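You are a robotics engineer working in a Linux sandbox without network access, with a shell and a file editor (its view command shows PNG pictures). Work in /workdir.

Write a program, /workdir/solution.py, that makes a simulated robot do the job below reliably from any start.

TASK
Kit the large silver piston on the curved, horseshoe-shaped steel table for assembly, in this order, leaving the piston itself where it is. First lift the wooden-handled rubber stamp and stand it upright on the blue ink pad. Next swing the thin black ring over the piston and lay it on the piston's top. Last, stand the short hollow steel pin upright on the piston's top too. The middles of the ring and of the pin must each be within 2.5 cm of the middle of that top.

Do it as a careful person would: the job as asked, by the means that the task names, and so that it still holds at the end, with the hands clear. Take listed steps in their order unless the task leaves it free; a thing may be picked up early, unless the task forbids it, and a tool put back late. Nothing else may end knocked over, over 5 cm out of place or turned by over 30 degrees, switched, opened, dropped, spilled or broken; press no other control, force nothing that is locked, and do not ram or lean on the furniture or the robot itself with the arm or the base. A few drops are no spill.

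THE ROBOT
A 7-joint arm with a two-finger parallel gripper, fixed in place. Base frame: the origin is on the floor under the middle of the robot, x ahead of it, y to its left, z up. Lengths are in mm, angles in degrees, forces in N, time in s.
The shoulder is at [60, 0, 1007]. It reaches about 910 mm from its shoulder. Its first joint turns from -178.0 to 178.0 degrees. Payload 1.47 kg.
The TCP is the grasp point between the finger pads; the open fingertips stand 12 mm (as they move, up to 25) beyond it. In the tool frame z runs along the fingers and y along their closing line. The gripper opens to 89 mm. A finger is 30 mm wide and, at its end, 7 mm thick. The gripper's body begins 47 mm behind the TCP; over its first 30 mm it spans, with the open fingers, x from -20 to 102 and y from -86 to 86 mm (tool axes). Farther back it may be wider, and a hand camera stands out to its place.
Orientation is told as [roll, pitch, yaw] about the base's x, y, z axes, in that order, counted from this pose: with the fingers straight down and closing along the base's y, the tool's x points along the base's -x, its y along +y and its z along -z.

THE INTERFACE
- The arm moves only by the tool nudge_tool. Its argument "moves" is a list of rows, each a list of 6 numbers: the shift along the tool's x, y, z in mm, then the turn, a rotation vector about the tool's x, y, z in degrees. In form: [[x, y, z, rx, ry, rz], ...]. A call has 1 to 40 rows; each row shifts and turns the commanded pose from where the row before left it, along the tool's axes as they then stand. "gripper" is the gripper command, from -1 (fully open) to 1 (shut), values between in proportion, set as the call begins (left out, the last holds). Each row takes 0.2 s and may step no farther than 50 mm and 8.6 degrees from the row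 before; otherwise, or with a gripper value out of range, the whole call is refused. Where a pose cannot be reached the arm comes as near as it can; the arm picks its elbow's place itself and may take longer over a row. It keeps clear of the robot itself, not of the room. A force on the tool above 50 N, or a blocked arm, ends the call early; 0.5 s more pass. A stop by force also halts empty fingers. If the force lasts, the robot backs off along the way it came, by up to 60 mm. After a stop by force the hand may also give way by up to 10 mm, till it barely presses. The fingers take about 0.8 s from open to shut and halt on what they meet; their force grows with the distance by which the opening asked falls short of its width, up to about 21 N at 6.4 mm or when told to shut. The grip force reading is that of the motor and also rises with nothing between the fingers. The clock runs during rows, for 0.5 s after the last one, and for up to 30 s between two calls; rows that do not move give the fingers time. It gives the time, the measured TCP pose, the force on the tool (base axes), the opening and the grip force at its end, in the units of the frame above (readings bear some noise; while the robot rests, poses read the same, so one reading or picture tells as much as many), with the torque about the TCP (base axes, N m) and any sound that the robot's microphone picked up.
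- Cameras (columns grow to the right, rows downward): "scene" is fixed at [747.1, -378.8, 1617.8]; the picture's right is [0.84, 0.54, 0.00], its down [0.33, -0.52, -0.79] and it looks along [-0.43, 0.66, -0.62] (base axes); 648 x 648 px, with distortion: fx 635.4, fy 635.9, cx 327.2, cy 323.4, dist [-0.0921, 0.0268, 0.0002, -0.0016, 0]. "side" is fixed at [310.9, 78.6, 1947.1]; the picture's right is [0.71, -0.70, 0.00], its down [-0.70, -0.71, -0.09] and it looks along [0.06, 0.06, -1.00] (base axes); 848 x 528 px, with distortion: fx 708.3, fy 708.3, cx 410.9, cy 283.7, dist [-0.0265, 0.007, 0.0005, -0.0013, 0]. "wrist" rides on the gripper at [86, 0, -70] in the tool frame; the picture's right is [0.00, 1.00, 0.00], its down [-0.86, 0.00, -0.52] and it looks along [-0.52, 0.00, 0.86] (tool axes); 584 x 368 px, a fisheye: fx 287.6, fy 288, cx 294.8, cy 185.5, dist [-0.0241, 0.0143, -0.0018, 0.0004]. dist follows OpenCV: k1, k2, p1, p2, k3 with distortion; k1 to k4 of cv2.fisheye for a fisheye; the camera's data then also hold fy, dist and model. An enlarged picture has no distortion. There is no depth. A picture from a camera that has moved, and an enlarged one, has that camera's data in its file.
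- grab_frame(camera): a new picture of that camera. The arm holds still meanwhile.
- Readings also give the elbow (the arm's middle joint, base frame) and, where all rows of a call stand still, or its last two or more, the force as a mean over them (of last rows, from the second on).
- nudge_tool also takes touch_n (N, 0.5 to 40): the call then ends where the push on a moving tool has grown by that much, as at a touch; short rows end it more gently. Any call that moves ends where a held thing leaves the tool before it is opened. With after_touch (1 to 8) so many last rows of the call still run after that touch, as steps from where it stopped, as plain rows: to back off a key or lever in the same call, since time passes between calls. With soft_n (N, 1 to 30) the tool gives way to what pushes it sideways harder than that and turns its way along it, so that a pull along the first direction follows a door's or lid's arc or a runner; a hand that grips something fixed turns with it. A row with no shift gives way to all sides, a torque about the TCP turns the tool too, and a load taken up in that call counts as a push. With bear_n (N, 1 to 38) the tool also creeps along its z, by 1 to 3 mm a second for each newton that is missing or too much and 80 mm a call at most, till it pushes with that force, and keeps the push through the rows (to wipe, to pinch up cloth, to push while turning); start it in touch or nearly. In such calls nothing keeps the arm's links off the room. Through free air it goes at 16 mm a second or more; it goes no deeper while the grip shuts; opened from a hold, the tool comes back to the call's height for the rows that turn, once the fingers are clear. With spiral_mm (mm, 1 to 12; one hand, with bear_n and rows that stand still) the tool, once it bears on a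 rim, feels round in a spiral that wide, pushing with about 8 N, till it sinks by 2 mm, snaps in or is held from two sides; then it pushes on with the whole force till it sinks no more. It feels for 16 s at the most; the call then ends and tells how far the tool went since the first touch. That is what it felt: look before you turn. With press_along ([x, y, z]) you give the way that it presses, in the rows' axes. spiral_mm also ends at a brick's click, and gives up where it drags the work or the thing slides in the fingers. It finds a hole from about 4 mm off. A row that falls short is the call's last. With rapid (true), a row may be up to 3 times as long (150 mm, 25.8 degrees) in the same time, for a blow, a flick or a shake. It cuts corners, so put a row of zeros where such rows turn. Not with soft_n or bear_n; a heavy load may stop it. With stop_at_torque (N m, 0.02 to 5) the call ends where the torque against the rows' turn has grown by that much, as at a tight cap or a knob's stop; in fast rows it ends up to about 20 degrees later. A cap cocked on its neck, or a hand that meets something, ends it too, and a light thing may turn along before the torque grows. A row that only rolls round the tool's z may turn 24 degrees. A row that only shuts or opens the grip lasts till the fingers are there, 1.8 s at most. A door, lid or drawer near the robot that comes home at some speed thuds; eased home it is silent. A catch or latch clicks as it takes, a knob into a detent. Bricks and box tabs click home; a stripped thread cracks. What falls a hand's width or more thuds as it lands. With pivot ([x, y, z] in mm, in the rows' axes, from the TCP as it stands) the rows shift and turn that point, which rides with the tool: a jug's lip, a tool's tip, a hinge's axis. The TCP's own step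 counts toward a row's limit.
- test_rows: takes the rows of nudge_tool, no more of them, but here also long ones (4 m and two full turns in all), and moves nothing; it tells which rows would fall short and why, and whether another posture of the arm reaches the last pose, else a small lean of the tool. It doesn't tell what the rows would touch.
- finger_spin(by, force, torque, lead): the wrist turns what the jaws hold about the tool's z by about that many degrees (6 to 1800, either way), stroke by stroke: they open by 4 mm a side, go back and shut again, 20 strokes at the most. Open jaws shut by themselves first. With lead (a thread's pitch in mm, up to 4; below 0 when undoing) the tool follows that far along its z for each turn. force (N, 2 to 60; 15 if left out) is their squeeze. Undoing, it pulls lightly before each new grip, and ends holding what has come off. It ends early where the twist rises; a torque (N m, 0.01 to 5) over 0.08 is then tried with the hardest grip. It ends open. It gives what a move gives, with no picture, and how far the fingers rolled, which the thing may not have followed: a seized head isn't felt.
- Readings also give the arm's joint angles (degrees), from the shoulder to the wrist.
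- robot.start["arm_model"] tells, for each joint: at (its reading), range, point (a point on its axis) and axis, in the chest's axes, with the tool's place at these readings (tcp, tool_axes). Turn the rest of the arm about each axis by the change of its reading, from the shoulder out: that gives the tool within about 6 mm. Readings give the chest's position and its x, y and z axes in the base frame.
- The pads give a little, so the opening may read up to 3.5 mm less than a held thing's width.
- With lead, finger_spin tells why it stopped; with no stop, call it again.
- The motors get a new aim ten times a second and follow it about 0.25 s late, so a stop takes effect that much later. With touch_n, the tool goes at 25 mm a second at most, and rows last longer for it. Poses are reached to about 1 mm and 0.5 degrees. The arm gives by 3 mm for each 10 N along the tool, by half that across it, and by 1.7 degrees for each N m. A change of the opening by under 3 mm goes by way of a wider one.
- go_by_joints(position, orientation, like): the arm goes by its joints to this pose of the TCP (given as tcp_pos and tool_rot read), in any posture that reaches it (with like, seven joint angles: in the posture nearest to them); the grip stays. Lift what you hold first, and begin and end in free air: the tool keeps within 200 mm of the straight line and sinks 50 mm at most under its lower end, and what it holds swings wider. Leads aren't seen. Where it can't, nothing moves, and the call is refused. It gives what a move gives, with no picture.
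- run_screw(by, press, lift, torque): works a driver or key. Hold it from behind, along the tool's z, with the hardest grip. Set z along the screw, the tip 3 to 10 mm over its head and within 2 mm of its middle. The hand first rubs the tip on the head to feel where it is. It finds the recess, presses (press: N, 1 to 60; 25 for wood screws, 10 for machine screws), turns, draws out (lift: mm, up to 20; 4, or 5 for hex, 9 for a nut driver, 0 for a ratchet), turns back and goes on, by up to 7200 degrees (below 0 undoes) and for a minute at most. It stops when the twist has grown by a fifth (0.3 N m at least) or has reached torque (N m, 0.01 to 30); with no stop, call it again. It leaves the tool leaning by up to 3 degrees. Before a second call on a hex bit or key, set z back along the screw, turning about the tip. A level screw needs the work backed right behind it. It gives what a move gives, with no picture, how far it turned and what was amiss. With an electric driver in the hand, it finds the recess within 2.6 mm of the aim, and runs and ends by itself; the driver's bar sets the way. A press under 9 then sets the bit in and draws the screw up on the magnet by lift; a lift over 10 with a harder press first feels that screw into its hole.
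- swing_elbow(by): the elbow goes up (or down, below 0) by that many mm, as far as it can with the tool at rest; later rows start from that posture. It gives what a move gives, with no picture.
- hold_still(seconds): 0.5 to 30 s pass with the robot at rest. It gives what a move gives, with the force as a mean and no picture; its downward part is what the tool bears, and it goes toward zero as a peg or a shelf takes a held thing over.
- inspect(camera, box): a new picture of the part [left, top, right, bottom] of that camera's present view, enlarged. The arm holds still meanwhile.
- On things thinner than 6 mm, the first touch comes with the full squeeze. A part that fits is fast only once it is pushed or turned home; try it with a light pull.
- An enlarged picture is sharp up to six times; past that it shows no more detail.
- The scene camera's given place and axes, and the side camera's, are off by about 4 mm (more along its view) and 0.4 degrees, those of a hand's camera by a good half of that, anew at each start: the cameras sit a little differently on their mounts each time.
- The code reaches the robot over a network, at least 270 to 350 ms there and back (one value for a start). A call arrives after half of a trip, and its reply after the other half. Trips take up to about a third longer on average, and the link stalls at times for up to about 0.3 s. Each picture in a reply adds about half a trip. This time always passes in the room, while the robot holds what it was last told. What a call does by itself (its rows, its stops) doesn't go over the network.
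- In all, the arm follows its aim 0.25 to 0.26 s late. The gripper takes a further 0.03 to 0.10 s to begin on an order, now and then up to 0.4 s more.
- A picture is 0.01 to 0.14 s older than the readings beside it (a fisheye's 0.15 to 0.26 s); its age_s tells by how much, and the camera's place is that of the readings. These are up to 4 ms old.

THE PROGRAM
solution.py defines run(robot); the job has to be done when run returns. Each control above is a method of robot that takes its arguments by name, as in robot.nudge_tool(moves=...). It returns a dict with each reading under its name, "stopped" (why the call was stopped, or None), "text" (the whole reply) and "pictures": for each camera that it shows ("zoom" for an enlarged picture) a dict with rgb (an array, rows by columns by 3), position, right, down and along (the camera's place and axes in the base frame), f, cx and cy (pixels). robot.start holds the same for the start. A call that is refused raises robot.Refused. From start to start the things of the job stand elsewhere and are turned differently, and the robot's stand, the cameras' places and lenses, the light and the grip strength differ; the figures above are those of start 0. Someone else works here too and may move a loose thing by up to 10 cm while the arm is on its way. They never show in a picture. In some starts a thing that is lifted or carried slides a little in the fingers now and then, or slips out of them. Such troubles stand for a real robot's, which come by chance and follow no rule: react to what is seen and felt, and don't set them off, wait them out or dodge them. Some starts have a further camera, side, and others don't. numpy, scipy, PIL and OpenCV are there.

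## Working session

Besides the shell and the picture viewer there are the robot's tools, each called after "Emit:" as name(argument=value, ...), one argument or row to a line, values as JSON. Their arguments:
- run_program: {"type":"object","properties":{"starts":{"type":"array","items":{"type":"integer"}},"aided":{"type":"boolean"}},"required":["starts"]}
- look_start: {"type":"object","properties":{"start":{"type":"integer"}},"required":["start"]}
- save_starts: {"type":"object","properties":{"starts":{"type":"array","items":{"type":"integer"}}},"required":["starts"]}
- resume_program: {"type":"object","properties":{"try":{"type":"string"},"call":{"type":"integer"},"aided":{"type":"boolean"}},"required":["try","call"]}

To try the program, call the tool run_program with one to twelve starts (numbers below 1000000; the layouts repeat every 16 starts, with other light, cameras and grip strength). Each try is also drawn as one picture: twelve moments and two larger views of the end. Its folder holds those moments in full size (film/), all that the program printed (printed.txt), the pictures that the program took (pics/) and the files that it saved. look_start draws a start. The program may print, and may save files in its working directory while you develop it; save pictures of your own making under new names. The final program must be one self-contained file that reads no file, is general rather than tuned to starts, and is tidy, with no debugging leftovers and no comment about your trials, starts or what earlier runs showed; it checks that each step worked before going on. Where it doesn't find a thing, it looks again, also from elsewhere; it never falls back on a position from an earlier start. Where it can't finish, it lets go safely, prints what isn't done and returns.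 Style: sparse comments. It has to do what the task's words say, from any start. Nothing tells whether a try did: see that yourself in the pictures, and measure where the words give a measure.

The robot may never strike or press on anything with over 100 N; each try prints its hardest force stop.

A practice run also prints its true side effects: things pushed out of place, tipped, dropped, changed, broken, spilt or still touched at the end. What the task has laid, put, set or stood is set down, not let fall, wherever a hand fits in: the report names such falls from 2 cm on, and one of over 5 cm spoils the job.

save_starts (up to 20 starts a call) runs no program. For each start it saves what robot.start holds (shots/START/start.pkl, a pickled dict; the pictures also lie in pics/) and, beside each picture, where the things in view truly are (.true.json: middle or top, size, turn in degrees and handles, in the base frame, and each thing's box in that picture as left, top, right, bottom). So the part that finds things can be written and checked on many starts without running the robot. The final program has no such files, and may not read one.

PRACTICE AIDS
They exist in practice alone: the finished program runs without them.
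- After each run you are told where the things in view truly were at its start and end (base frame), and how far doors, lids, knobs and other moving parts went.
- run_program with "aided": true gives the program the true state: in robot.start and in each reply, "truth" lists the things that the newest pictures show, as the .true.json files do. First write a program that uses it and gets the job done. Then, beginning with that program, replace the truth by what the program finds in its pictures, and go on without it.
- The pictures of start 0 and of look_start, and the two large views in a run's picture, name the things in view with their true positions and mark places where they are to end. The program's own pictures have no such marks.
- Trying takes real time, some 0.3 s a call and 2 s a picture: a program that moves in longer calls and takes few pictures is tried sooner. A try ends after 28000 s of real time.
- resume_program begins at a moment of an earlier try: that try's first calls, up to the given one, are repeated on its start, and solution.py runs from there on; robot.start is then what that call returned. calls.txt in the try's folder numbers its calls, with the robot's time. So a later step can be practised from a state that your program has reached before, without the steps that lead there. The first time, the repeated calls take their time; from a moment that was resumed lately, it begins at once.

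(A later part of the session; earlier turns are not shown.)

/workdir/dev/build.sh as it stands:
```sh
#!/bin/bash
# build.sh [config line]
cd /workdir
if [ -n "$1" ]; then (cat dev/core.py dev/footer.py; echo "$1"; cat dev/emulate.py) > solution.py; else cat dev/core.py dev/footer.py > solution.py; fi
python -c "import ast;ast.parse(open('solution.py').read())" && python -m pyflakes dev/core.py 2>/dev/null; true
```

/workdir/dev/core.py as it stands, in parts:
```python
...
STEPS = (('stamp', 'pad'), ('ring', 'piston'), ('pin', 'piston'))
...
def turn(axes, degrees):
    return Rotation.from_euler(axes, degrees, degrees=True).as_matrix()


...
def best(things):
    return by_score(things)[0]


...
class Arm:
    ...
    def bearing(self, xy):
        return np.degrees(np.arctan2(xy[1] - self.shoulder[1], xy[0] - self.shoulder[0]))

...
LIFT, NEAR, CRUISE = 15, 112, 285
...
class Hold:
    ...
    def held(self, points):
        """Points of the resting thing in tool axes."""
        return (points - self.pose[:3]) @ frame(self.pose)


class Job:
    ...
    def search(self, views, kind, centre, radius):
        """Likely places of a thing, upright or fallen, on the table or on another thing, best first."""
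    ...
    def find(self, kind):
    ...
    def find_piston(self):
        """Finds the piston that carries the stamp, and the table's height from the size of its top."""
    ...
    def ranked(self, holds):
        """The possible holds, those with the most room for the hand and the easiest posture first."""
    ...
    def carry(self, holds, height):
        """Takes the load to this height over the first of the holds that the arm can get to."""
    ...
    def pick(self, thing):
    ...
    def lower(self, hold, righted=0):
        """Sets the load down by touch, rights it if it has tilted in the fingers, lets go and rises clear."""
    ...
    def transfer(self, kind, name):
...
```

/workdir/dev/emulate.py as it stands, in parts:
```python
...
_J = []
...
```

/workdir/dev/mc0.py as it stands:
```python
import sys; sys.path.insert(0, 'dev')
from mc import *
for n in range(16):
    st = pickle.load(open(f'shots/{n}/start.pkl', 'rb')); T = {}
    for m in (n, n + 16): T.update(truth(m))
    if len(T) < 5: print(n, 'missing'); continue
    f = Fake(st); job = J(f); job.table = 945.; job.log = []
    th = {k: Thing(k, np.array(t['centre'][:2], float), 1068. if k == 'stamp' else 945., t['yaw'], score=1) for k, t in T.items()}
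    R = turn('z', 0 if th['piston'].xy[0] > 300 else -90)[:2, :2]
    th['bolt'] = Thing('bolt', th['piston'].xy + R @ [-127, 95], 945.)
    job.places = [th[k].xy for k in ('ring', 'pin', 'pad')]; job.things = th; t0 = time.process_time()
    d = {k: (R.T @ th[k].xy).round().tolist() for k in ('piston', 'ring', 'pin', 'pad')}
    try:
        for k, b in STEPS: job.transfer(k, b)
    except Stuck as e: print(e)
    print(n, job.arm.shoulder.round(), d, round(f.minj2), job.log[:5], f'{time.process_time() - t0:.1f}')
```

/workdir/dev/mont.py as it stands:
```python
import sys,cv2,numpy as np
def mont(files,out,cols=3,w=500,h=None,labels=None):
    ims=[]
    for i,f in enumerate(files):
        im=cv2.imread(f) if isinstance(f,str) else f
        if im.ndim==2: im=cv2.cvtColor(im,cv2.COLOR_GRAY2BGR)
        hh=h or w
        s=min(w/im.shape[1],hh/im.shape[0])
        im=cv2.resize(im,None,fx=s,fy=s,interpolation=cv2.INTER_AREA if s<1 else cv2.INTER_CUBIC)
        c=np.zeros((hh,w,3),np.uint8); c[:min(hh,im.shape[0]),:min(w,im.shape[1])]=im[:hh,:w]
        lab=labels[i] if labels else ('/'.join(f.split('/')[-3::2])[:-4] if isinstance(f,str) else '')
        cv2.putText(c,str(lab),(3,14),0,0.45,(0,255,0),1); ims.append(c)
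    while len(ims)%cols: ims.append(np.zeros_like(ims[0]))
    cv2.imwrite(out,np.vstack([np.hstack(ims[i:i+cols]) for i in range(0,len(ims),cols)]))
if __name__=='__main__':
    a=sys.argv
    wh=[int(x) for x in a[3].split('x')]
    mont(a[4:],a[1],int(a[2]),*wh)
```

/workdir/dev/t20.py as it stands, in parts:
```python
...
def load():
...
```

Emit:
resume_program(
  try="041_start331",
  call=73,
  aided=true,
)

```text
start 331: the program ran to its end; ended at 204 s after 49 calls; force stops 1, the hardest at 50 N; side effects: piston ring on the floor; piston ring was dropped, not set down; picture: runs/044_start331/film.png
truly, at the start (base frame, mm): rubber stamp middle [615.0, 105.0, 1103.0], turned 0.0 degrees; ink pad middle [421.0, 152.0, 951.0], turned -46.0 degrees; piston ring middle [274.0, 170.0, 947.0], turned 89.0 degrees; large piston middle [615.0, 105.0, 1007.0], turned 25.0 degrees; piston pin middle [188.0, 176.0, 975.0], turned 152.0 degrees
truly, at the end (base frame, mm): rubber stamp middle [425.0, 154.0, 993.0], turned -47.0 degrees; ink pad middle [421.0, 152.0, 951.0], turned -46.0 degrees; piston ring middle [34.0, 1157.0, 13.0], turned 136.0 degrees; large piston middle [615.0, 105.0, 1007.0], turned 25.0 degrees; piston pin middle [188.0, 176.0, 975.0], turned 152.0 degrees
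truly, parts that move: parts scale tare button slides from 0 (shut) to 2 (open) mm: -0 at the start, -0 to -0 on the way, -0 at the end
STUCK the ring was not found
cpu 5 find:the ring was not found')
```

```bash
cd /workdir; python dev/log.py 044_start331 0 22 ring | cut -c1-200; grep -n '^ *#1[0-6] ' runs/044_start331/out.txt | cut -c1-250; ls runs/044_start331/pics | head -20 | tr '\n' ' '
```

```text
#1 hold_still seconds=0 [518,143,1226] [0,12,-162] F0 w49.6/0 j[18,-3,-1,80,0,91,0]
TRUE rubber stamp [425,154,993] yaw -47 tilt 0 rel [-93,10,-233]
TRUE ink pad [421,152,951] yaw -46 tilt 0 rel [-97,8,-275]
TRUE piston ring [34,1157,13] yaw 136 tilt 0 rel [-484,1013,-1213]
TRUE large piston [615,105,1007] yaw 25 tilt 0 rel [96,-38,-219]
TRUE piston pin [188,176,975] yaw 152 tilt 0 rel [-330,32,-251]
> find(ring)
refine <ring up 531,156 z945 yaw0 s0.09>
confirm <ring up 518,146 z945 yaw0 s1.00>) = None
#6 fly [536,88,1229] [0,12,-169] F-1 w49.6/0 j[15,-2,-4,79,0,91,0]
#8 fly [499,203,1229] [-0,11,-155] F0 w49.6/0 j[22,-2,3,79,0,91,0]
search [<ring up 612,100 z1068 yaw0 s1.00>,<ring up 622,24 z945 yaw0 s0.20>,<ring up 433,143 z958 yaw0 s0.20> ..15]
#10 fly [614,103,1229] [-0,11,-169] F0 w49.6/0 j[13,18,-3,52,1,98,-1]
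refine <ring up 617,102 z1068 yaw0 s0.69>
black_all_round(view,<ring up 617,102 z1068 yaw0 s0.69>) = False
confirm <ring up 614,104 z1068 yaw0 s1.08>) = None
#13 fly [436,147,1230] [0,11,-158] F0 w49.6/0 j[19,-17,2,94,0,91,0]
refine <ring up 433,145 z958 yaw0 s0.31>
confirm <ring up 436,147 z958 yaw0 s0.41>) = None
refine <ring up 433,145 z958 yaw0 s0.32>
confirm <ring up 438,138 z958 yaw0 s0.36>) = None
refine <ring up 433,145 z958 yaw0 s0.32>
confirm <ring up 436,132 z958 yaw0 s0.35>) = None
refine <ring up 433,144 z958 yaw0 s0.32>
confirm <ring up 440,132 z958 yaw0 s0.33>) = None
24: #10 go_by_joints position=[614.6, 104.0, 1230.0] t159.2 [614.6, 103.6, 1229.7] [-0.1, 11.8, -169.3] F0.4 w49.6/0.1 j[13, 18, -3, 52, 1, 98, -1]
25: #11 grab_frame camera=wrist
27:  #12 inspect camera=wrist box=[190, 64, 397 ..4]
31: #13 go_by_joints position=[436.8, 147.0, 1230.0] t162.4 [436.6, 147.2, 1230.2] [0.2, 11.9, -158.9] F0.0 w49.6/0.0 j[19, -17, 2, 94, 0, 91, 0]
32: #14 grab_frame camera=wrist
34:  #15 inspect camera=wrist box=[220, 71, 366 ..4]
37: #16 grab_frame camera=wrist
098_scene.json 098_scene.png 099_wrist.json 099_wrist.png 100_wrist.json 100_wrist.png 101_zoom.json 101_zoom.png 103_wrist.json 103_wrist.png 105_wrist.json 105_wrist.png 108_wrist.json 108_wrist.png 109_zoom.json 109_zoom.png 111_wrist.json 111_wrist.png 112_zoom.json 112_zoom.png 
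```

```bash
cd /workdir; sed -n 60,76p runs/044_start331/calls.txt | tr '\n' ';'; echo; sed -n 60,74p runs/041_start331/calls.txt | tr '\n' ';'; echo; ls runs/044_start331/film
```

```text
60 120.2 s nudge_tool;61 124.5 s nudge_tool;62 127.2 s nudge_tool;63 129.5 s nudge_tool;64 131.3 s nudge_tool;65 134.9 s nudge_tool;66 136.9 s nudge_tool;67 138.6 s nudge_tool;68 140.8 s nudge_tool;69 142.8 s go_by_joints;70 143.1 s grab_frame;71 145.3 s go_by_joints;72 145.7 s grab_frame;73 148.6 s go_by_joints;74 150.1 s hold_still;75 150.4 s grab_frame;76 151.0 s grab_frame;
60 120.2 s nudge_tool;61 124.5 s nudge_tool;62 127.2 s nudge_tool;63 129.5 s nudge_tool;64 131.3 s nudge_tool;65 133.3 s nudge_tool;66 140.5 s nudge_tool;67 142.7 s nudge_tool;68 145.8 s nudge_tool;69 149.6 s go_by_joints;70 150.0 s grab_frame;71 152.5 s go_by_joints;72 152.8 s grab_frame;73 155.8 s go_by_joints;74 156.2 s grab_frame;
00_108s.png
01_114s.png
02_120s.png
03_135s.png
04_143s.png
05_150s.png
06_159s.png
07_167s.png
08_178s.png
09_189s.png
10_200s.png
11_204s.png
```

View /workdir/runs/044_start331/film.png

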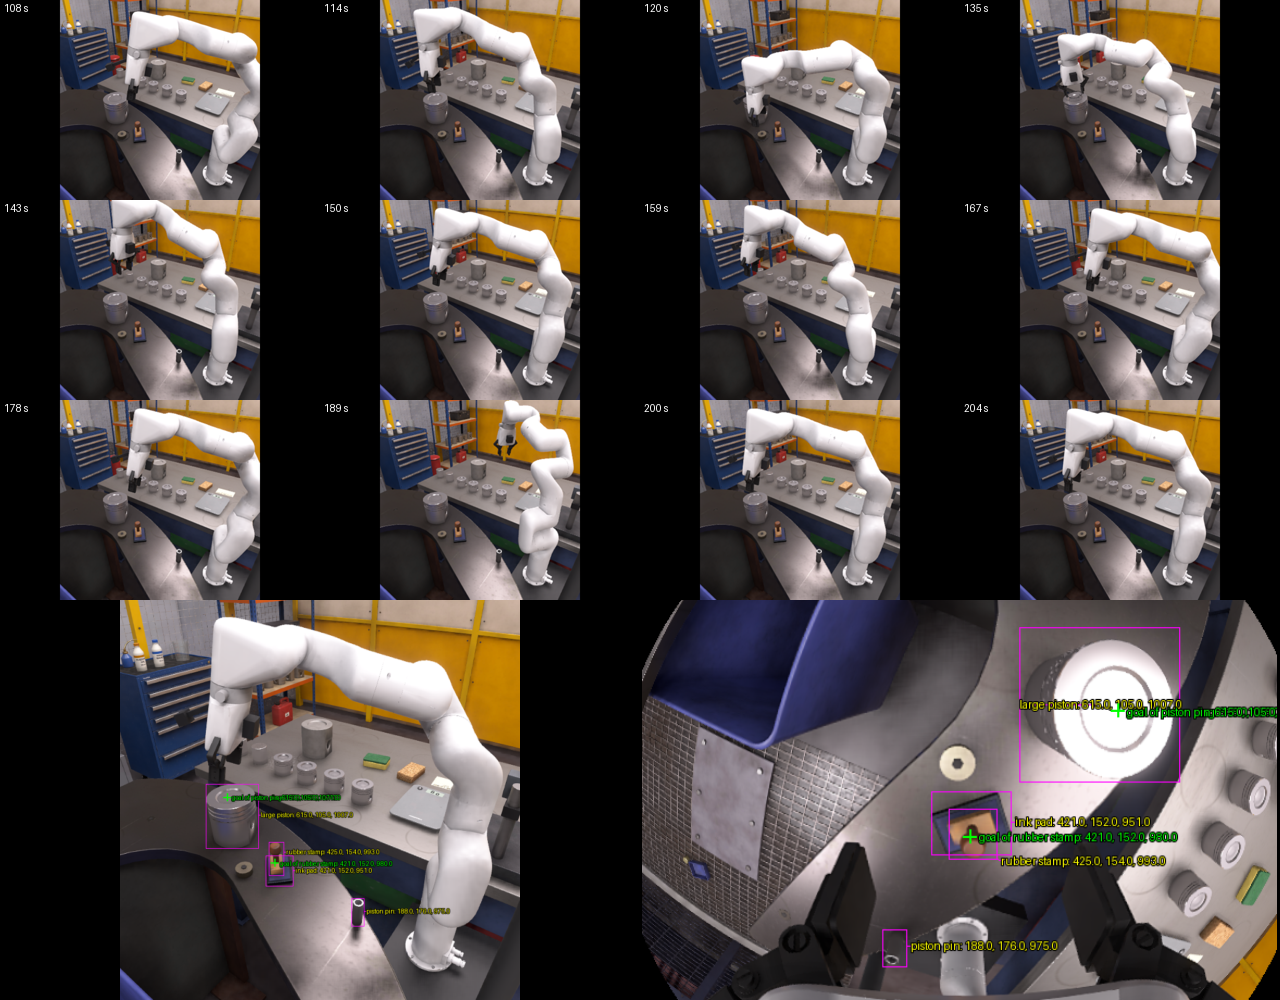

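```bash
cd /workdir; cat >> dev/emulate.py <<'E'

if globals().get('_POCKET'):
    def work(self):
        rng = _J[1]
        self.find_piston()
        for kind in ('ring', 'pin', 'pad'): self.places.append(self.find(kind).xy)
        self.things['bolt'] = best(self.search(self.views, 'bolt', self.things['piston'].xy, 400))
        self.transfer('stamp', 'pad'); self.done.add('stamp')
        ring, piston, grasps = self.find('ring'), self.things['piston'], self.grasps
        xy = piston.xy + turn('z', self.arm.bearing(piston.xy) + rng.uniform(*_POCKET))[:2, 0] * rng.uniform(104, 108)
        target = self.ranked(grasps(replace(ring, xy=xy)))[0]
        aside = lambda h: np.sign(h.held(h.thing.mark)[1].round(-1))
        self.grasps = lambda thing: [h for h in grasps(thing) if h.pose[4] == target.pose[4] and h.opening == target.opening and aside(h) == aside(target)]
        try: self.pick(ring)
        finally: self.grasps = grasps
        hold = replace(target, pose=np.r_[target.pose[:2], self.load.pose[2], target.pose[3:]], thing=replace(target.thing, score=0))
        self.lower(self.carry([hold], LIFT + 5))
        print('pocket', xy.round().tolist(), 'lean', target.pose[4], target.opening, end=' ')
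        for kind, name in STEPS[1:2]: self.transfer(kind, name); self.done.add(kind)
    Job.work = work
E
dev/build.sh "_SEED=4; _KINDS=[]; _POCKET=(143,152)"
```

```text
(no output)
```

Emit:
run_program(
  starts=[11,27,43,59,47],
  aided=true,
)

```text
start 11: the program ran to its end; ended at 166 s after 80 calls; force stops 0; side effects: none; picture: runs/045_start11/film.png
truly, at the start (base frame, mm): rubber stamp middle [615.0, 105.0, 1103.0], turned 0.0 degrees; ink pad middle [421.0, 152.0, 951.0], turned -46.0 degrees; piston ring middle [274.0, 170.0, 947.0], turned 89.0 degrees; large piston middle [615.0, 105.0, 1007.0], turned 25.0 degrees; piston pin middle [188.0, 176.0, 975.0], turned 152.0 degrees
truly, at the end (base frame, mm): rubber stamp middle [422.0, 152.0, 993.0], turned -48.0 degrees; ink pad middle [421.0, 152.0, 951.0], turned -46.0 degrees; piston ring middle [615.0, 106.0, 1071.0], turned 137.0 degrees; large piston middle [615.0, 105.0, 1007.0], turned 25.0 degrees; piston pin middle [188.0, 176.0, 975.0], turned 152.0 degrees
pocket [517.0, 145.0] lean -24.0 37 cpu 29

start 27: the program ran to its end; ended at 377 s after 182 calls; force stops 0; side effects: none; picture: runs/045_start27/film.png
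truly, at the start (base frame, mm): rubber stamp middle [615.0, 105.0, 1103.0], turned 0.0 degrees; ink pad middle [421.0, 152.0, 951.0], turned -46.0 degrees; piston ring middle [274.0, 170.0, 947.0], turned 89.0 degrees; large piston middle [615.0, 105.0, 1007.0], turned 25.0 degrees; piston pin middle [188.0, 176.0, 975.0], turned 152.0 degrees
truly, at the end (base frame, mm): rubber stamp middle [415.0, 150.0, 993.0], turned -42.0 degrees; ink pad middle [416.0, 151.0, 951.0], turned -51.0 degrees; piston ring middle [613.0, 106.0, 1071.0], turned 118.0 degrees; large piston middle [615.0, 105.0, 1007.0], turned 25.0 degrees; piston pin middle [188.0, 176.0, 975.0], turned 152.0 degrees
pocket [519.0, 151.0] lean -24.0 37 cpu 44 pick: 4: the held thing left the tool; ; pick:the fingers missed the ring'); pick:the fingers missed the ring'); pick:the fingers missed the ring'); pick: 4: the held thing left the tool; ; pick: 4: the held thing left the tool;

start 43: the program ran to its end; ended at 159 s after 80 calls; force stops 0; side effects: none; picture: runs/045_start43/film.png
truly, at the start (base frame, mm): rubber stamp middle [615.0, 105.0, 1103.0], turned 0.0 degrees; ink pad middle [421.0, 152.0, 951.0], turned -46.0 degrees; piston ring middle [274.0, 170.0, 947.0], turned 89.0 degrees; large piston middle [615.0, 105.0, 1007.0], turned 25.0 degrees; piston pin middle [188.0, 176.0, 975.0], turned 152.0 degrees
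truly, at the end (base frame, mm): rubber stamp middle [424.0, 154.0, 993.0], turned -38.0 degrees; ink pad middle [421.0, 152.0, 951.0], turned -47.0 degrees; piston ring middle [612.0, 104.0, 1070.0], turned 141.0 degrees; large piston middle [615.0, 105.0, 1007.0], turned 25.0 degrees; piston pin middle [188.0, 176.0, 975.0], turned 152.0 degrees
pocket [515.0, 143.0] lean -24.0 37 cpu 28

start 59: the program ran to its end; ended at 172 s after 80 calls; force stops 0; side effects: none; picture: runs/045_start59/film.png
truly, at the start (base frame, mm): rubber stamp middle [615.0, 105.0, 1103.0], turned 0.0 degrees; ink pad middle [421.0, 152.0, 951.0], turned -46.0 degrees; piston ring middle [274.0, 170.0, 947.0], turned 89.0 degrees; large piston middle [615.0, 105.0, 1007.0], turned 25.0 degrees; piston pin middle [188.0, 176.0, 975.0], turned 152.0 degrees; small piston middle [450.0, -310.0, 932.0], turned -10.0 degrees
truly, at the end (base frame, mm): rubber stamp middle [421.0, 151.0, 993.0], turned -39.0 degrees; ink pad middle [421.0, 152.0, 951.0], turned -46.0 degrees; piston ring middle [613.0, 109.0, 1071.0], turned 118.0 degrees; large piston middle [615.0, 105.0, 1007.0], turned 25.0 degrees; piston pin middle [188.0, 176.0, 975.0], turned 152.0 degrees
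pocket [516.0, 145.0] lean -24.0 37 cpu 28

start 47: the program ran to its end; ended at 109 s after 48 calls; force stops 0; side effects: piston ring was let fall 5 cm into its place; picture: runs/045_start47/film.png
truly, at the start (base frame, mm): rubber stamp middle [615.0, 105.0, 1103.0], turned 0.0 degrees; ink pad middle [234.0, 221.0, 951.0], turned -67.0 degrees; piston ring middle [421.0, 177.0, 947.0], turned 78.0 degrees; large piston middle [615.0, 105.0, 1007.0], turned 25.0 degrees; piston pin middle [144.0, 287.0, 975.0], turned 122.0 degrees
truly, at the end (base frame, mm): rubber stamp middle [235.0, 221.0, 993.0], turned -79.0 degrees; ink pad middle [234.0, 221.0, 951.0], turned -67.0 degrees; piston ring middle [515.0, 111.0, 947.0], turned 129.0 degrees; large piston middle [615.0, 105.0, 1007.0], turned 25.0 degrees; piston pin middle [144.0, 287.0, 975.0], turned 122.0 degrees
Not done: the ring on the piston, the pin on the piston (stopped in row 19: the held thing left the tool; the commanded pose is now the measured one).
cpu 24
```

```bash
cd /workdir; python dev/log.py 045_start27 50 182 ring | grep -v '^confirm\|^> find\|^search\| fly \|^refine' | grep 'g1 \|TRUE\|!!\|fly_over\|T2\|left' | cut -c1-135
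```

```text
fly_over H[537,177,973,148,-24]w7sw0
#67 n15 T2 [533,176,973] [0,-23,-31] F0 w36.9/0 j[20,-2,8,122,-27,50,-105] | row 11: the force on the tool changed by as much as was as
#68 n4 g1 [532,178,974] [0,-24,-31] F2 w4.2/20 j[20,-2,8,122,-27,50,-104]
TRUE piston ring [513,149,947] yaw 159 tilt 0 rel [-19,-29,-27]
#69 n4 [532,175,977] [0,-24,-31] F0 w0.0/18 j[20,-2,8,122,-27,50,-105] | row 4: the held thing left the tool; the commanded pose is
!! pick(<ring up 520,149 z945 yaw0 s0.88>) Setback('stopped in row 4: the held thing left the tool; the commanded pose is now the measu
fly_over H[535,174,973,138,-24]w7sw0
#88 n15 T2 [531,175,973] [0,-24,-41] F0 w36.3/0 j[19,0,10,119,-28,55,-94] | row 10: the force on the tool changed by as much as was ask
#89 n4 g1 [532,175,977] [0,-24,-41] F2 w0.0/19 j[19,0,10,119,-28,55,-94] | row 3: the held thing left the tool; the commanded pose is
!! pick(<ring up 513,149 z945 yaw0 s0.86>) Setback('the fingers missed the ring')
TRUE piston ring [515,150,947] yaw 158 tilt 0 rel [-17,-26,-30]
fly_over H[537,175,973,138,-24]w7sw0
#101 n16 T2 [533,175,973] [0,-23,-41] F0 w36.8/0 j[17,1,11,119,-28,55,-95] | row 12: the force on the tool changed by as much as was as
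#102 n4 g1 [534,176,976] [0,-23,-42] F5 w0.0/17 j[18,1,11,118,-28,56,-94]
TRUE piston ring [513,149,947] yaw 156 tilt 1 rel [-21,-27,-29]
!! pick(<ring up 515,150 z945 yaw0 s0.86>) Setback('the fingers missed the ring')
fly_over H[535,174,973,138,-24]w7sw0
#114 n15 T2 [533,176,973] [0,-23,-41] F0 w36.6/0 j[17,1,12,119,-28,56,-94] | row 10: the force on the tool changed by as much as was as
#115 n4 g1 [534,176,976] [0,-24,-42] F6 w0.0/16 j[17,1,12,119,-28,55,-94]
!! pick(<ring up 513,149 z945 yaw0 s0.86>) Setback('the fingers missed the ring')
fly_over H[535,174,973,138,-24]w7sw0
#127 n16 T2 [532,173,973] [-0,-23,-41] F0 w37.5/0 j[27,1,2,119,-28,55,-94] | row 11: the force on the tool changed by as much as was as
#128 n4 g1 [532,173,973] [-0,-24,-41] F2 w3.8/20 j[27,0,2,119,-28,55,-94]
TRUE piston ring [509,147,947] yaw 151 tilt 0 rel [-23,-26,-26]
#129 n4 [531,175,984] [-0,-23,-41] F-0 w0.0/17 j[27,0,2,118,-27,57,-95] | row 4: the held thing left the tool; the commanded pose is
TRUE ink pad [419,152,951] yaw -47 tilt 0 rel [-112,-23,-33]
!! pick(<ring up 513,149 z945 yaw0 s0.86>) Setback('stopped in row 4: the held thing left the tool; the commanded pose is now the measu
fly_over H[532,172,973,138,-24]w7sw0
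#148 n15 T2 [529,172,973] [-0,-24,-41] F0 w36.9/0 j[19,0,10,120,-28,55,-94] | row 10: the force on the tool changed by as much as was a
#149 n4 g1 [529,172,973] [0,-24,-41] F1 w4.0/20 j[19,0,10,120,-28,55,-94]
TRUE rubber stamp [418,150,993] yaw -40 tilt 0 rel [-111,-22,19]
TRUE piston ring [507,146,947] yaw 150 tilt 0 rel [-22,-26,-26]
#150 n4 [528,172,988] [0,-24,-41] F0 w0.0/17 j[19,-1,10,119,-27,57,-95] | row 4: the held thing left the tool; the commanded pose is
TRUE ink pad [417,152,951] yaw -49 tilt 0 rel [-111,-20,-37]
!! pick(<ring up 510,147 z945 yaw0 s0.85>) Setback('stopped in row 4: the held thing left the tool; the commanded pose is now the measu
fly_over H[529,170,973,138,-24]w7sw0
#169 n15 T2 [526,171,973] [0,-24,-41] F0 w37.0/0 j[19,-1,10,121,-28,55,-94] | row 11: the force on the tool changed by as much as was a
#170 n4 g1 [525,171,973] [0,-24,-41] F2 w4.1/20 j[19,-1,10,121,-28,55,-94]
TRUE rubber stamp [416,150,993] yaw -42 tilt 0 rel [-109,-21,19]
TRUE piston ring [505,143,947] yaw 148 tilt 0 rel [-20,-28,-26]
TRUE piston ring [505,144,961] yaw 147 tilt 1 rel [-21,-26,-27]
TRUE piston ring [614,105,1093] yaw 119 tilt 1 rel [-31,-14,-27]
#175 n18 T2 [645,119,1098] [-0,-23,-69] F0 w4.1/20 j[17,25,6,66,-26,90,-88] | row 13: the force on the tool changed by as much as was a
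TRUE piston ring [613,106,1072] yaw 119 tilt 1 rel [-32,-13,-26]
TRUE piston ring [613,106,1071] yaw 118 tilt 4 rel [-32,-13,-27]
```

```bash
cd /workdir/runs/045_start27; ls pics/*.png | sed -n 18,34p | tr '\n' ' '; python ../../dev/mont.py /workdir/view/a.png 3 480x330 $(ls pics/*zoom.png | sed -n '8p;9p;12p') $(ls pics/*wrist.png | sed -n '14p;18p;20p')
```

```text
pics/043_zoom.png pics/046_wrist.png pics/047_zoom.png pics/052_wrist.png pics/070_wrist.png pics/072_wrist.png pics/074_wrist.png pics/076_zoom.png pics/078_wrist.png pics/079_zoom.png pics/083_wrist.png pics/094_wrist.png pics/097_wrist.png pics/099_wrist.png pics/100_zoom.png pics/102_wrist.png pics/103_zoom.png 
```

View /workdir/view/a.png

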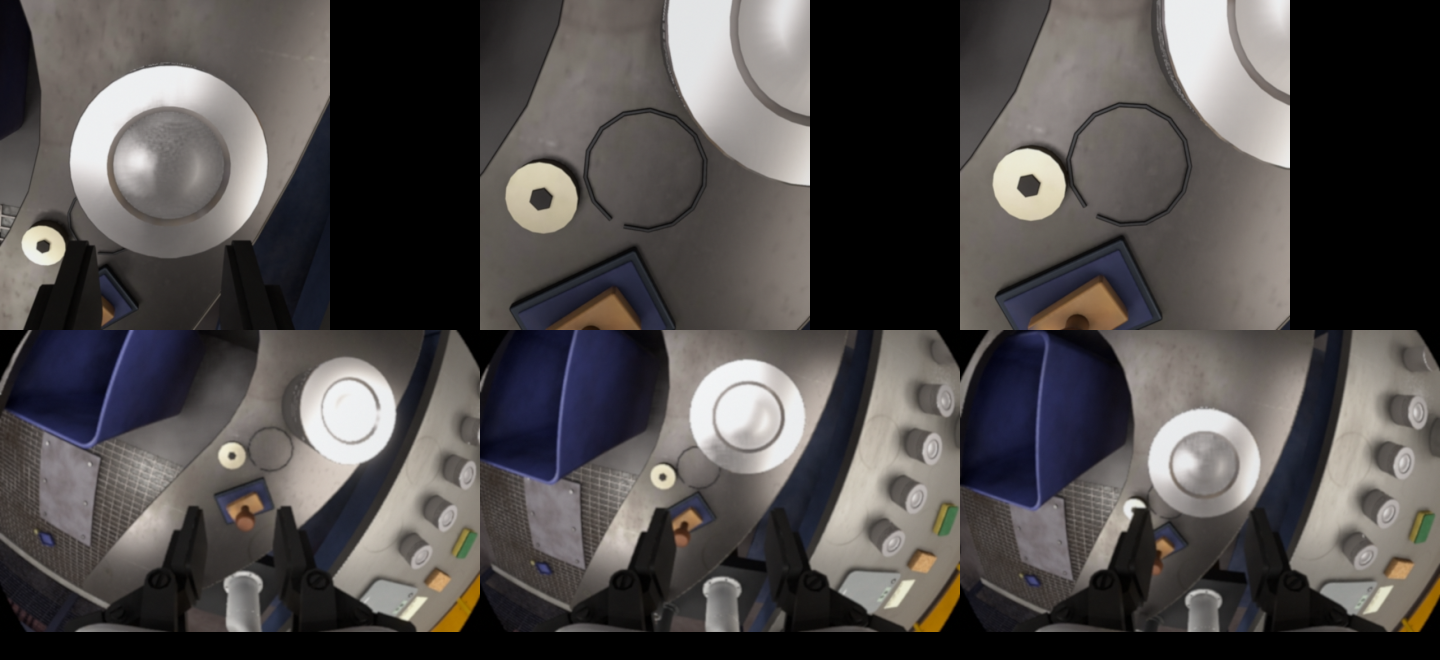

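```bash
cd /workdir; for r in 032 033; do grep -h '^_SEED' runs/${r}_*/solution.py | sort -u; done; dev/build.sh "_SEED=7; _KINDS=[]; _PROP=(0,44)"
```

```text
_SEED=1; _KINDS=[]; _PROP=(27,48)
_SEED=2; _KINDS=[]; _PROP=(25,48)
```

Emit:
run_program(
  starts=[32,34,36,43,46,50,53,57],
  aided=true,
)

```text
start 32: the program ran to its end; ended at 162 s after 78 calls; force stops 0; side effects: none; picture: runs/046_start32/film.png
truly, at the start (base frame, mm): rubber stamp middle [615.0, 105.0, 1103.0], turned 0.0 degrees; ink pad middle [266.0, 219.0, 951.0], turned 29.0 degrees; piston ring middle [447.0, 122.0, 947.0], turned -75.0 degrees; large piston middle [615.0, 105.0, 1007.0], turned 25.0 degrees; piston pin middle [121.0, 239.0, 975.0], turned -107.0 degrees; small piston middle [450.0, -310.0, 932.0], turned -10.0 degrees; small piston middle [565.0, -315.0, 932.0], turned -3.0 degrees; parts scale middle [250.0, -380.0, 909.0], turned 0.0 degrees; small piston middle [680.0, -310.0, 932.0], turned 4.0 degrees; parts scale tare button middle [305.0, -466.0, 919.0], slid to -0.0 (shut 0.0, open 2.0)
truly, at the end (base frame, mm): rubber stamp middle [266.0, 218.0, 993.0], turned 178.0 degrees; ink pad middle [266.0, 219.0, 951.0], turned 29.0 degrees; piston ring middle [617.0, 105.0, 1071.0], turned 123.0 degrees; large piston middle [615.0, 105.0, 1007.0], turned 25.0 degrees; piston pin middle [121.0, 239.0, 975.0], turned -107.0 degrees
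truly, parts that move: parts scale tare button slides from 0 (shut) to 2 (open) mm: -0 at the start, -0 to -0 on the way, -0 at the end
prop [-3.0, -11.0] bolt [487.0, 200.0]
cpu 27

start 34: the program ran to its end; ended at 164 s after 82 calls; force stops 0; side effects: none; picture: runs/046_start34/film.png
truly, at the start (base frame, mm): rubber stamp middle [665.0, 105.0, 1103.0], turned 0.0 degrees; ink pad middle [330.0, 249.0, 951.0], turned 126.0 degrees; piston ring middle [460.0, 142.0, 947.0], turned -141.0 degrees; large piston middle [665.0, 105.0, 1007.0], turned 25.0 degrees; piston pin middle [175.0, 310.0, 975.0], turned -85.0 degrees
truly, at the end (base frame, mm): rubber stamp middle [331.0, 246.0, 993.0], turned -47.0 degrees; ink pad middle [330.0, 249.0, 951.0], turned 126.0 degrees; piston ring middle [667.0, 103.0, 1071.0], turned 59.0 degrees; large piston middle [665.0, 105.0, 1007.0], turned 25.0 degrees; piston pin middle [175.0, 310.0, 975.0], turned -85.0 degrees
prop [-2.0, -15.0] bolt [538.0, 202.0]
cpu 27 put_on:the grip is lost')

start 36: the program ran to its end; ended at 200 s after 97 calls; force stops 1, the hardest at 52 N; side effects: none; picture: runs/046_start36/film.png
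truly, at the start (base frame, mm): rubber stamp middle [665.0, 105.0, 1103.0], turned 0.0 degrees; ink pad middle [178.0, 308.0, 951.0], turned -136.0 degrees; piston ring middle [506.0, 84.0, 947.0], turned 48.0 degrees; large piston middle [665.0, 105.0, 1007.0], turned 25.0 degrees; piston pin middle [357.0, 242.0, 975.0], turned 6.0 degrees
truly, at the end (base frame, mm): rubber stamp middle [176.0, 307.0, 993.0], turned -161.0 degrees; ink pad middle [178.0, 308.0, 951.0], turned -136.0 degrees; piston ring middle [663.0, 105.0, 1071.0], turned 7.0 degrees; large piston middle [665.0, 105.0, 1007.0], turned 25.0 degrees; piston pin middle [357.0, 242.0, 975.0], turned 6.0 degrees
cpu 33 put_on: 4: the held thing left the tool;

start 43: the program ran to its end; ended at 146 s after 74 calls; force stops 0; side effects: none; picture: runs/046_start43/film.png
truly, at the start (base frame, mm): rubber stamp middle [615.0, 105.0, 1103.0], turned 0.0 degrees; ink pad middle [421.0, 152.0, 951.0], turned -46.0 degrees; piston ring middle [274.0, 170.0, 947.0], turned 89.0 degrees; large piston middle [615.0, 105.0, 1007.0], turned 25.0 degrees; piston pin middle [188.0, 176.0, 975.0], turned 152.0 degrees
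truly, at the end (base frame, mm): rubber stamp middle [424.0, 156.0, 993.0], turned -38.0 degrees; ink pad middle [422.0, 152.0, 951.0], turned -46.0 degrees; piston ring middle [612.0, 109.0, 1071.0], turned -62.0 degrees; large piston middle [615.0, 105.0, 1007.0], turned 25.0 degrees; piston pin middle [188.0, 176.0, 975.0], turned 152.0 degrees
cpu 28

start 46: the program ran to its end; ended at 167 s after 78 calls; force stops 0; side effects: none; picture: runs/046_start46/film.png
truly, at the start (base frame, mm): rubber stamp middle [105.0, -615.0, 1103.0], turned -90.0 degrees; ink pad middle [248.0, -229.0, 951.0], turned -22.0 degrees; piston ring middle [124.0, -361.0, 947.0], turned -38.0 degrees; large piston middle [105.0, -615.0, 1007.0], turned -65.0 degrees; piston pin middle [263.0, -122.0, 975.0], turned 80.0 degrees
truly, at the end (base frame, mm): rubber stamp middle [245.0, -235.0, 993.0], turned 166.0 degrees; ink pad middle [248.0, -229.0, 951.0], turned -22.0 degrees; piston ring middle [105.0, -618.0, 1070.0], turned -108.0 degrees; large piston middle [105.0, -615.0, 1007.0], turned -65.0 degrees; piston pin middle [263.0, -122.0, 975.0], turned 80.0 degrees
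prop [-26.0, 14.0] bolt [204.0, -487.0]
cpu 28

start 50: the program ran to its end; ended at 159 s after 76 calls; force stops 0; side effects: none; picture: runs/046_start50/film.png
truly, at the start (base frame, mm): rubber stamp middle [665.0, 105.0, 1103.0], turned 0.0 degrees; ink pad middle [330.0, 249.0, 951.0], turned 126.0 degrees; piston ring middle [460.0, 142.0, 947.0], turned -141.0 degrees; large piston middle [665.0, 105.0, 1007.0], turned 25.0 degrees; piston pin middle [175.0, 310.0, 975.0], turned -85.0 degrees
truly, at the end (base frame, mm): rubber stamp middle [333.0, 250.0, 993.0], turned -47.0 degrees; ink pad middle [330.0, 249.0, 951.0], turned 126.0 degrees; piston ring middle [662.0, 110.0, 1071.0], turned -147.0 degrees; large piston middle [665.0, 105.0, 1007.0], turned 25.0 degrees; piston pin middle [175.0, 310.0, 975.0], turned -85.0 degrees
cpu 29

start 53: the program ran to its end; ended at 160 s after 76 calls; force stops 0; side effects: none; picture: runs/046_start53/film.png
truly, at the start (base frame, mm): rubber stamp middle [665.0, 105.0, 1103.0], turned 0.0 degrees; ink pad middle [176.0, 357.0, 951.0], turned 158.0 degrees; piston ring middle [416.0, 172.0, 947.0], turned -76.0 degrees; large piston middle [665.0, 105.0, 1007.0], turned 25.0 degrees; piston pin middle [153.0, 254.0, 975.0], turned 40.0 degrees
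truly, at the end (base frame, mm): rubber stamp middle [176.0, 358.0, 993.0], turned -18.0 degrees; ink pad middle [176.0, 357.0, 951.0], turned 158.0 degrees; piston ring middle [664.0, 103.0, 1071.0], turned 177.0 degrees; large piston middle [665.0, 105.0, 1007.0], turned 25.0 degrees; piston pin middle [153.0, 254.0, 975.0], turned 40.0 degrees
cpu 29

start 57: the program ran to its end; ended at 166 s after 81 calls; force stops 0; side effects: none; picture: runs/046_start57/film.png
truly, at the start (base frame, mm): rubber stamp middle [665.0, 105.0, 1103.0], turned 0.0 degrees; ink pad middle [275.0, 174.0, 951.0], turned -177.0 degrees; piston ring middle [467.0, 154.0, 947.0], turned 166.0 degrees; large piston middle [665.0, 105.0, 1007.0], turned 25.0 degrees; piston pin middle [473.0, 56.0, 975.0], turned 179.0 degrees
truly, at the end (base frame, mm): rubber stamp middle [275.0, 176.0, 993.0], turned 171.0 degrees; ink pad middle [275.0, 174.0, 951.0], turned -177.0 degrees; piston ring middle [664.0, 106.0, 1071.0], turned -133.0 degrees; large piston middle [665.0, 105.0, 1007.0], turned 25.0 degrees; piston pin middle [473.0, 56.0, 975.0], turned 179.0 degrees
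prop [-15.0, -32.0] bolt [540.0, 198.0]
cpu 27
```

```bash
cd /workdir; grep -n "passed its limit\|left the tool" runs/046_start36/out.txt | cut -c1-260; n=$(grep "passed its limit" runs/046_start36/out.txt | grep -o '#[0-9]*' | head -1 | tr -d '#'); echo call $n; python dev/log.py 046_start36 $((n-22)) $((n+6)) | grep -v '^refine\|^confirm' | cut -c1-185
```

```text
112: #48 nudge_tool moves=9 t108.2 [516.1, 173.0, 982.6] [0.2, -4.0, -148.8] F0.7 w7.5/27.5 j[17, 6, 5, 106, -2, 72, -9] | stopped in row 9: the force on the tool passed its limit at 52 N (the 
114: !! carry([H[532.2, 208.8, 992.0, 30.3, 0.0]w7sw0.0, H[537.4, 211.3, 992.0, 20.3, 0.0]w7sw0.0, H[527.5, 205.5, 992.0, 40.3, 0.0]w7sw0.0 ..40], 12) Setback('stopped in row 9: the force on the tool passed its limit at 52 N (the readings are from after the st
149:  #68 nudge_tool moves=12 t148.5 [487.2, 134.5, 1024.5] [-1.0, 0.4, 130.4] F0.0 w0.0/22.6 j[17, -7, 1, 115, 0, 71, 67] | stopped in row 4: the held thing left the tool; the commanded pose is 
151:  !! carry([H[642.3, 80.2, 1093.1, -40.1, 0.0]w7sw0.0, H[638.3, 84.3, 1093.1, -50.1, 0.0]w7sw0.0, H[647.0, 76.9, 1093.1, -30.1, 0.0]w7sw0.0 ..45], 23) Setback('stopped in row 4: the held thing left the tool; the commanded pose is now the measured one')
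152: !! put_on(piston) Setback('stopped in row 4: the held thing left the tool; the commanded pose is now the measured one')
call 48
#27 n1 [177,306,1039] [0,12,29] F-0 w28.4/27 j[66,-21,-2,125,7,86,-147]
TRUE rubber stamp [176,306,1025] yaw -160 tilt 1 rel [-1,-0,-14]
#28 n23 T2 [177,307,1006] [-0,12,29] F0 w28.4/27 j[65,-20,-1,129,6,81,-146] | row 19: the force on the tool changed by as much as was ask
TRUE rubber stamp [176,307,993] yaw -161 tilt 0 rel [-1,-0,-13]
#30 n4 g-0 [177,307,1006] [-0,12,29] F0 w57.4/0 j[65,-20,-1,129,6,81,-146]
#31 n5 [177,306,1054] [0,11,29] F0 w57.4/0 j[65,-21,-1,122,6,88,-146]
> find(stamp)
#32 n8 [181,314,1227] [0,11,29] F-0 w57.4/0 j[64,-10,-1,83,7,117,-143]
#33 fly [180,313,1226] [-0,11,-111] F0 w57.4/0 j[66,-30,2,104,1,93,-1]
> find(ring)
#36 fly [500,86,1226] [-0,12,-169] F0 w58.1/0 j[11,-9,0,87,0,90,0]
> pick(<ring up 504,84 z941 yaw0 s0.86>)
#39 fly [478,107,1226] [-0,-0,-129] F-0 w57.7/0 j[14,0,0,73,0,107,-36]
fly_over H[479,105,966,50,0]w7sw0
#40 n4 g0 [479,105,1226] [-0,-0,-129] F0 w36.7/0 j[14,0,0,73,0,107,-37]
#41 n8 [479,105,1055] [-0,-0,-129] F0 w36.7/0 j[14,-9,1,112,0,77,-37]
#43 n1 [479,105,1055] [0,0,-129] F-0 w36.7/0 j[14,-9,1,113,0,76,-37]
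#44 n15 T4 [478,105,980] [-0,-0,-128] F-1 w36.7/0 j[13,-8,1,123,0,65,-37]
#45 n15 T2 [478,105,969] [0,0,-129] F1 w36.7/0 j[13,-7,1,124,0,63,-37] | row 8: the force on the tool changed by as much as was aske
#46 n4 g1 [479,105,970] [0,0,-129] F1 w7.5/28 j[13,-7,1,124,0,63,-37]
#47 n4 [478,104,984] [0,0,-129] F-0 w7.5/27 j[13,-8,1,123,0,65,-37]
TRUE piston ring [504,83,962] yaw 48 tilt 0 rel [25,-21,-22]
#48 n9 [516,173,982] [0,-4,-148] F0 w7.5/27 j[17,6,5,106,-2,72,-9] | row 9: the force on the tool passed its limit at 52 N (the
TRUE piston ring [532,143,960] yaw 28 tilt 4 rel [15,-30,-22]
> put_on_table()
#49 n5 [487,186,991] [0,-0,-160] F-0 w7.5/27 j[18,-1,6,114,0,67,4]
TRUE piston ring [499,155,968] yaw 17 tilt 0 rel [11,-31,-23]
carry H[489,188,970,19,0]w7sw0
#50 n1 [489,188,990] [0,0,-160] F0 w7.5/27 j[18,-1,6,114,0,67,4]
#51 n17 T2 [488,188,970] [-0,0,-160] F0 w7.5/27 j[18,0,6,117,0,63,4] | row 13: the force on the tool changed by as much as was ask
TRUE piston ring [500,157,947] yaw 17 tilt 0 rel [11,-31,-23]
#52 n4 g0 [488,188,970] [-0,0,-160] F-0 w37.7/0 j[18,0,6,117,0,63,4]
#53 n3 [488,188,991] [-0,0,-160] F-0 w37.7/0 j[18,-1,6,114,0,67,4]
#54 n4 g-0 [488,188,991] [-0,0,-160] F-0 w67.6/0 j[18,-1,6,114,0,67,4]
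> find(ring)
```

```bash
cd /workdir; python dev/mc0.py 2>&1 | cut -d']' -f6- ; diff dev/final_v3.py dev/core.py; awk 'length > 120' dev/core.py; cp dev/core.py solution.py; cp dev/core.py dev/final_v4.py; md5sum solution.py
```

```text
} -43 ['G12/0.0/28', 'G0/0.0/7', 'G24/0.0/22'] 4.1
} -40 ['G12/0.0/28', 'G0/0.0/7', 'G12/0.0/22'] 4.5
} -37 ['G12/0.0/28', 'G0/0.0/7', 'G12/0.0/22'] 4.7
} -40 ['G12/0.0/28', 'G0/0.0/7', 'G12/0.0/22'] 4.7
} -30 ['G12/0.0/28', 'G0/0.0/7', 'G12/0.0/22'] 5.1
} -33 ['G12/0.0/28', 'G0/0.0/7', 'G12/0.0/22'] 4.9
} -34 ['G12/0.0/28', 'G0/0.0/7', 'G12/0.0/22'] 4.6
} -42 ['G12/0.0/28', 'G0/0.0/7', 'G12/0.0/22'] 3.7
} -28 ['G12/0.0/28', 'G0/0.0/7', 'G24/0.0/22'] 4.8
} -33 ['G12/0.0/28', 'G0/0.0/7', 'G12/0.0/22'] 4.0
} -43 ['G12/0.0/28', 'G0/0.0/7', 'G24/0.0/22'] 4.5
} -40 ['G12/0.0/28', 'G0/0.0/7', 'G24/0.0/22'] 4.0
} -33 ['G12/0.0/28', 'G0/0.0/7', 'G12/0.0/22'] 4.7
} -43 ['G12/0.0/28', 'G0/0.0/7', 'G12/0.0/22'] 4.8
} -42 ['G12/0.0/28', 'G0/0.0/7', 'G24/0.0/22'] 5.1
} -42 ['G12/0.0/28', 'G0/0.0/7', 'G12/0.0/22'] 4.0
82,83c82,85
< # Grips on the ring, by its wall or across it: the distance from its middle, the width, the opening and the cost.
< RING_GRIPS = ((33, 7, 37, 0), (-33, 7, 37, 0), (0, 74, 88, 130), (33, 7, 21, 300), (-33, 7, 21, 300))
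---
> # Grips on the ring, by its wall or across it: the distance from its middle, the width, the opening, lean and cost.
> RING_GRIPS = [(aside, 7, opening, lean, cost + 12 * abs(lean)) for aside in (33, -33)
>               for opening, cost in ((37, 0), (21, 300)) for lean in (0, -12, 12, 22, -24, 34, -34, 45)]
> RING_GRIPS.append((0, 74, 88, 0, 280))
502a505,509
>     @property
>     def shut(self):
>         """The opening to ask for: fingers lengthen as they shut, so a wide grip that missed would press down."""
>         return self.width - 9 if self.width > 65 else 0
> 
743c750
<         for heading, lean, (aside, width, opening, cost) in product(headings, (0, -12, 12, 22), RING_GRIPS):
---
>         for heading, (aside, width, opening, lean, cost) in product(headings, RING_GRIPS):
745c752
<             yield Hold(ring, pose, width, opening, cost=cost + 12 * abs(lean))
---
>             yield Hold(ring, pose, width, opening, cost=cost)
813c820
<         arm.grip(0)
---
>         arm.grip(hold.shut)
826c833
<         return self.load and self.arm.width > 2
---
>         return self.load and self.arm.width > self.load.shut + 2
6527bcb0a91488d3935a7d2b3db3c5dd  solution.py
```

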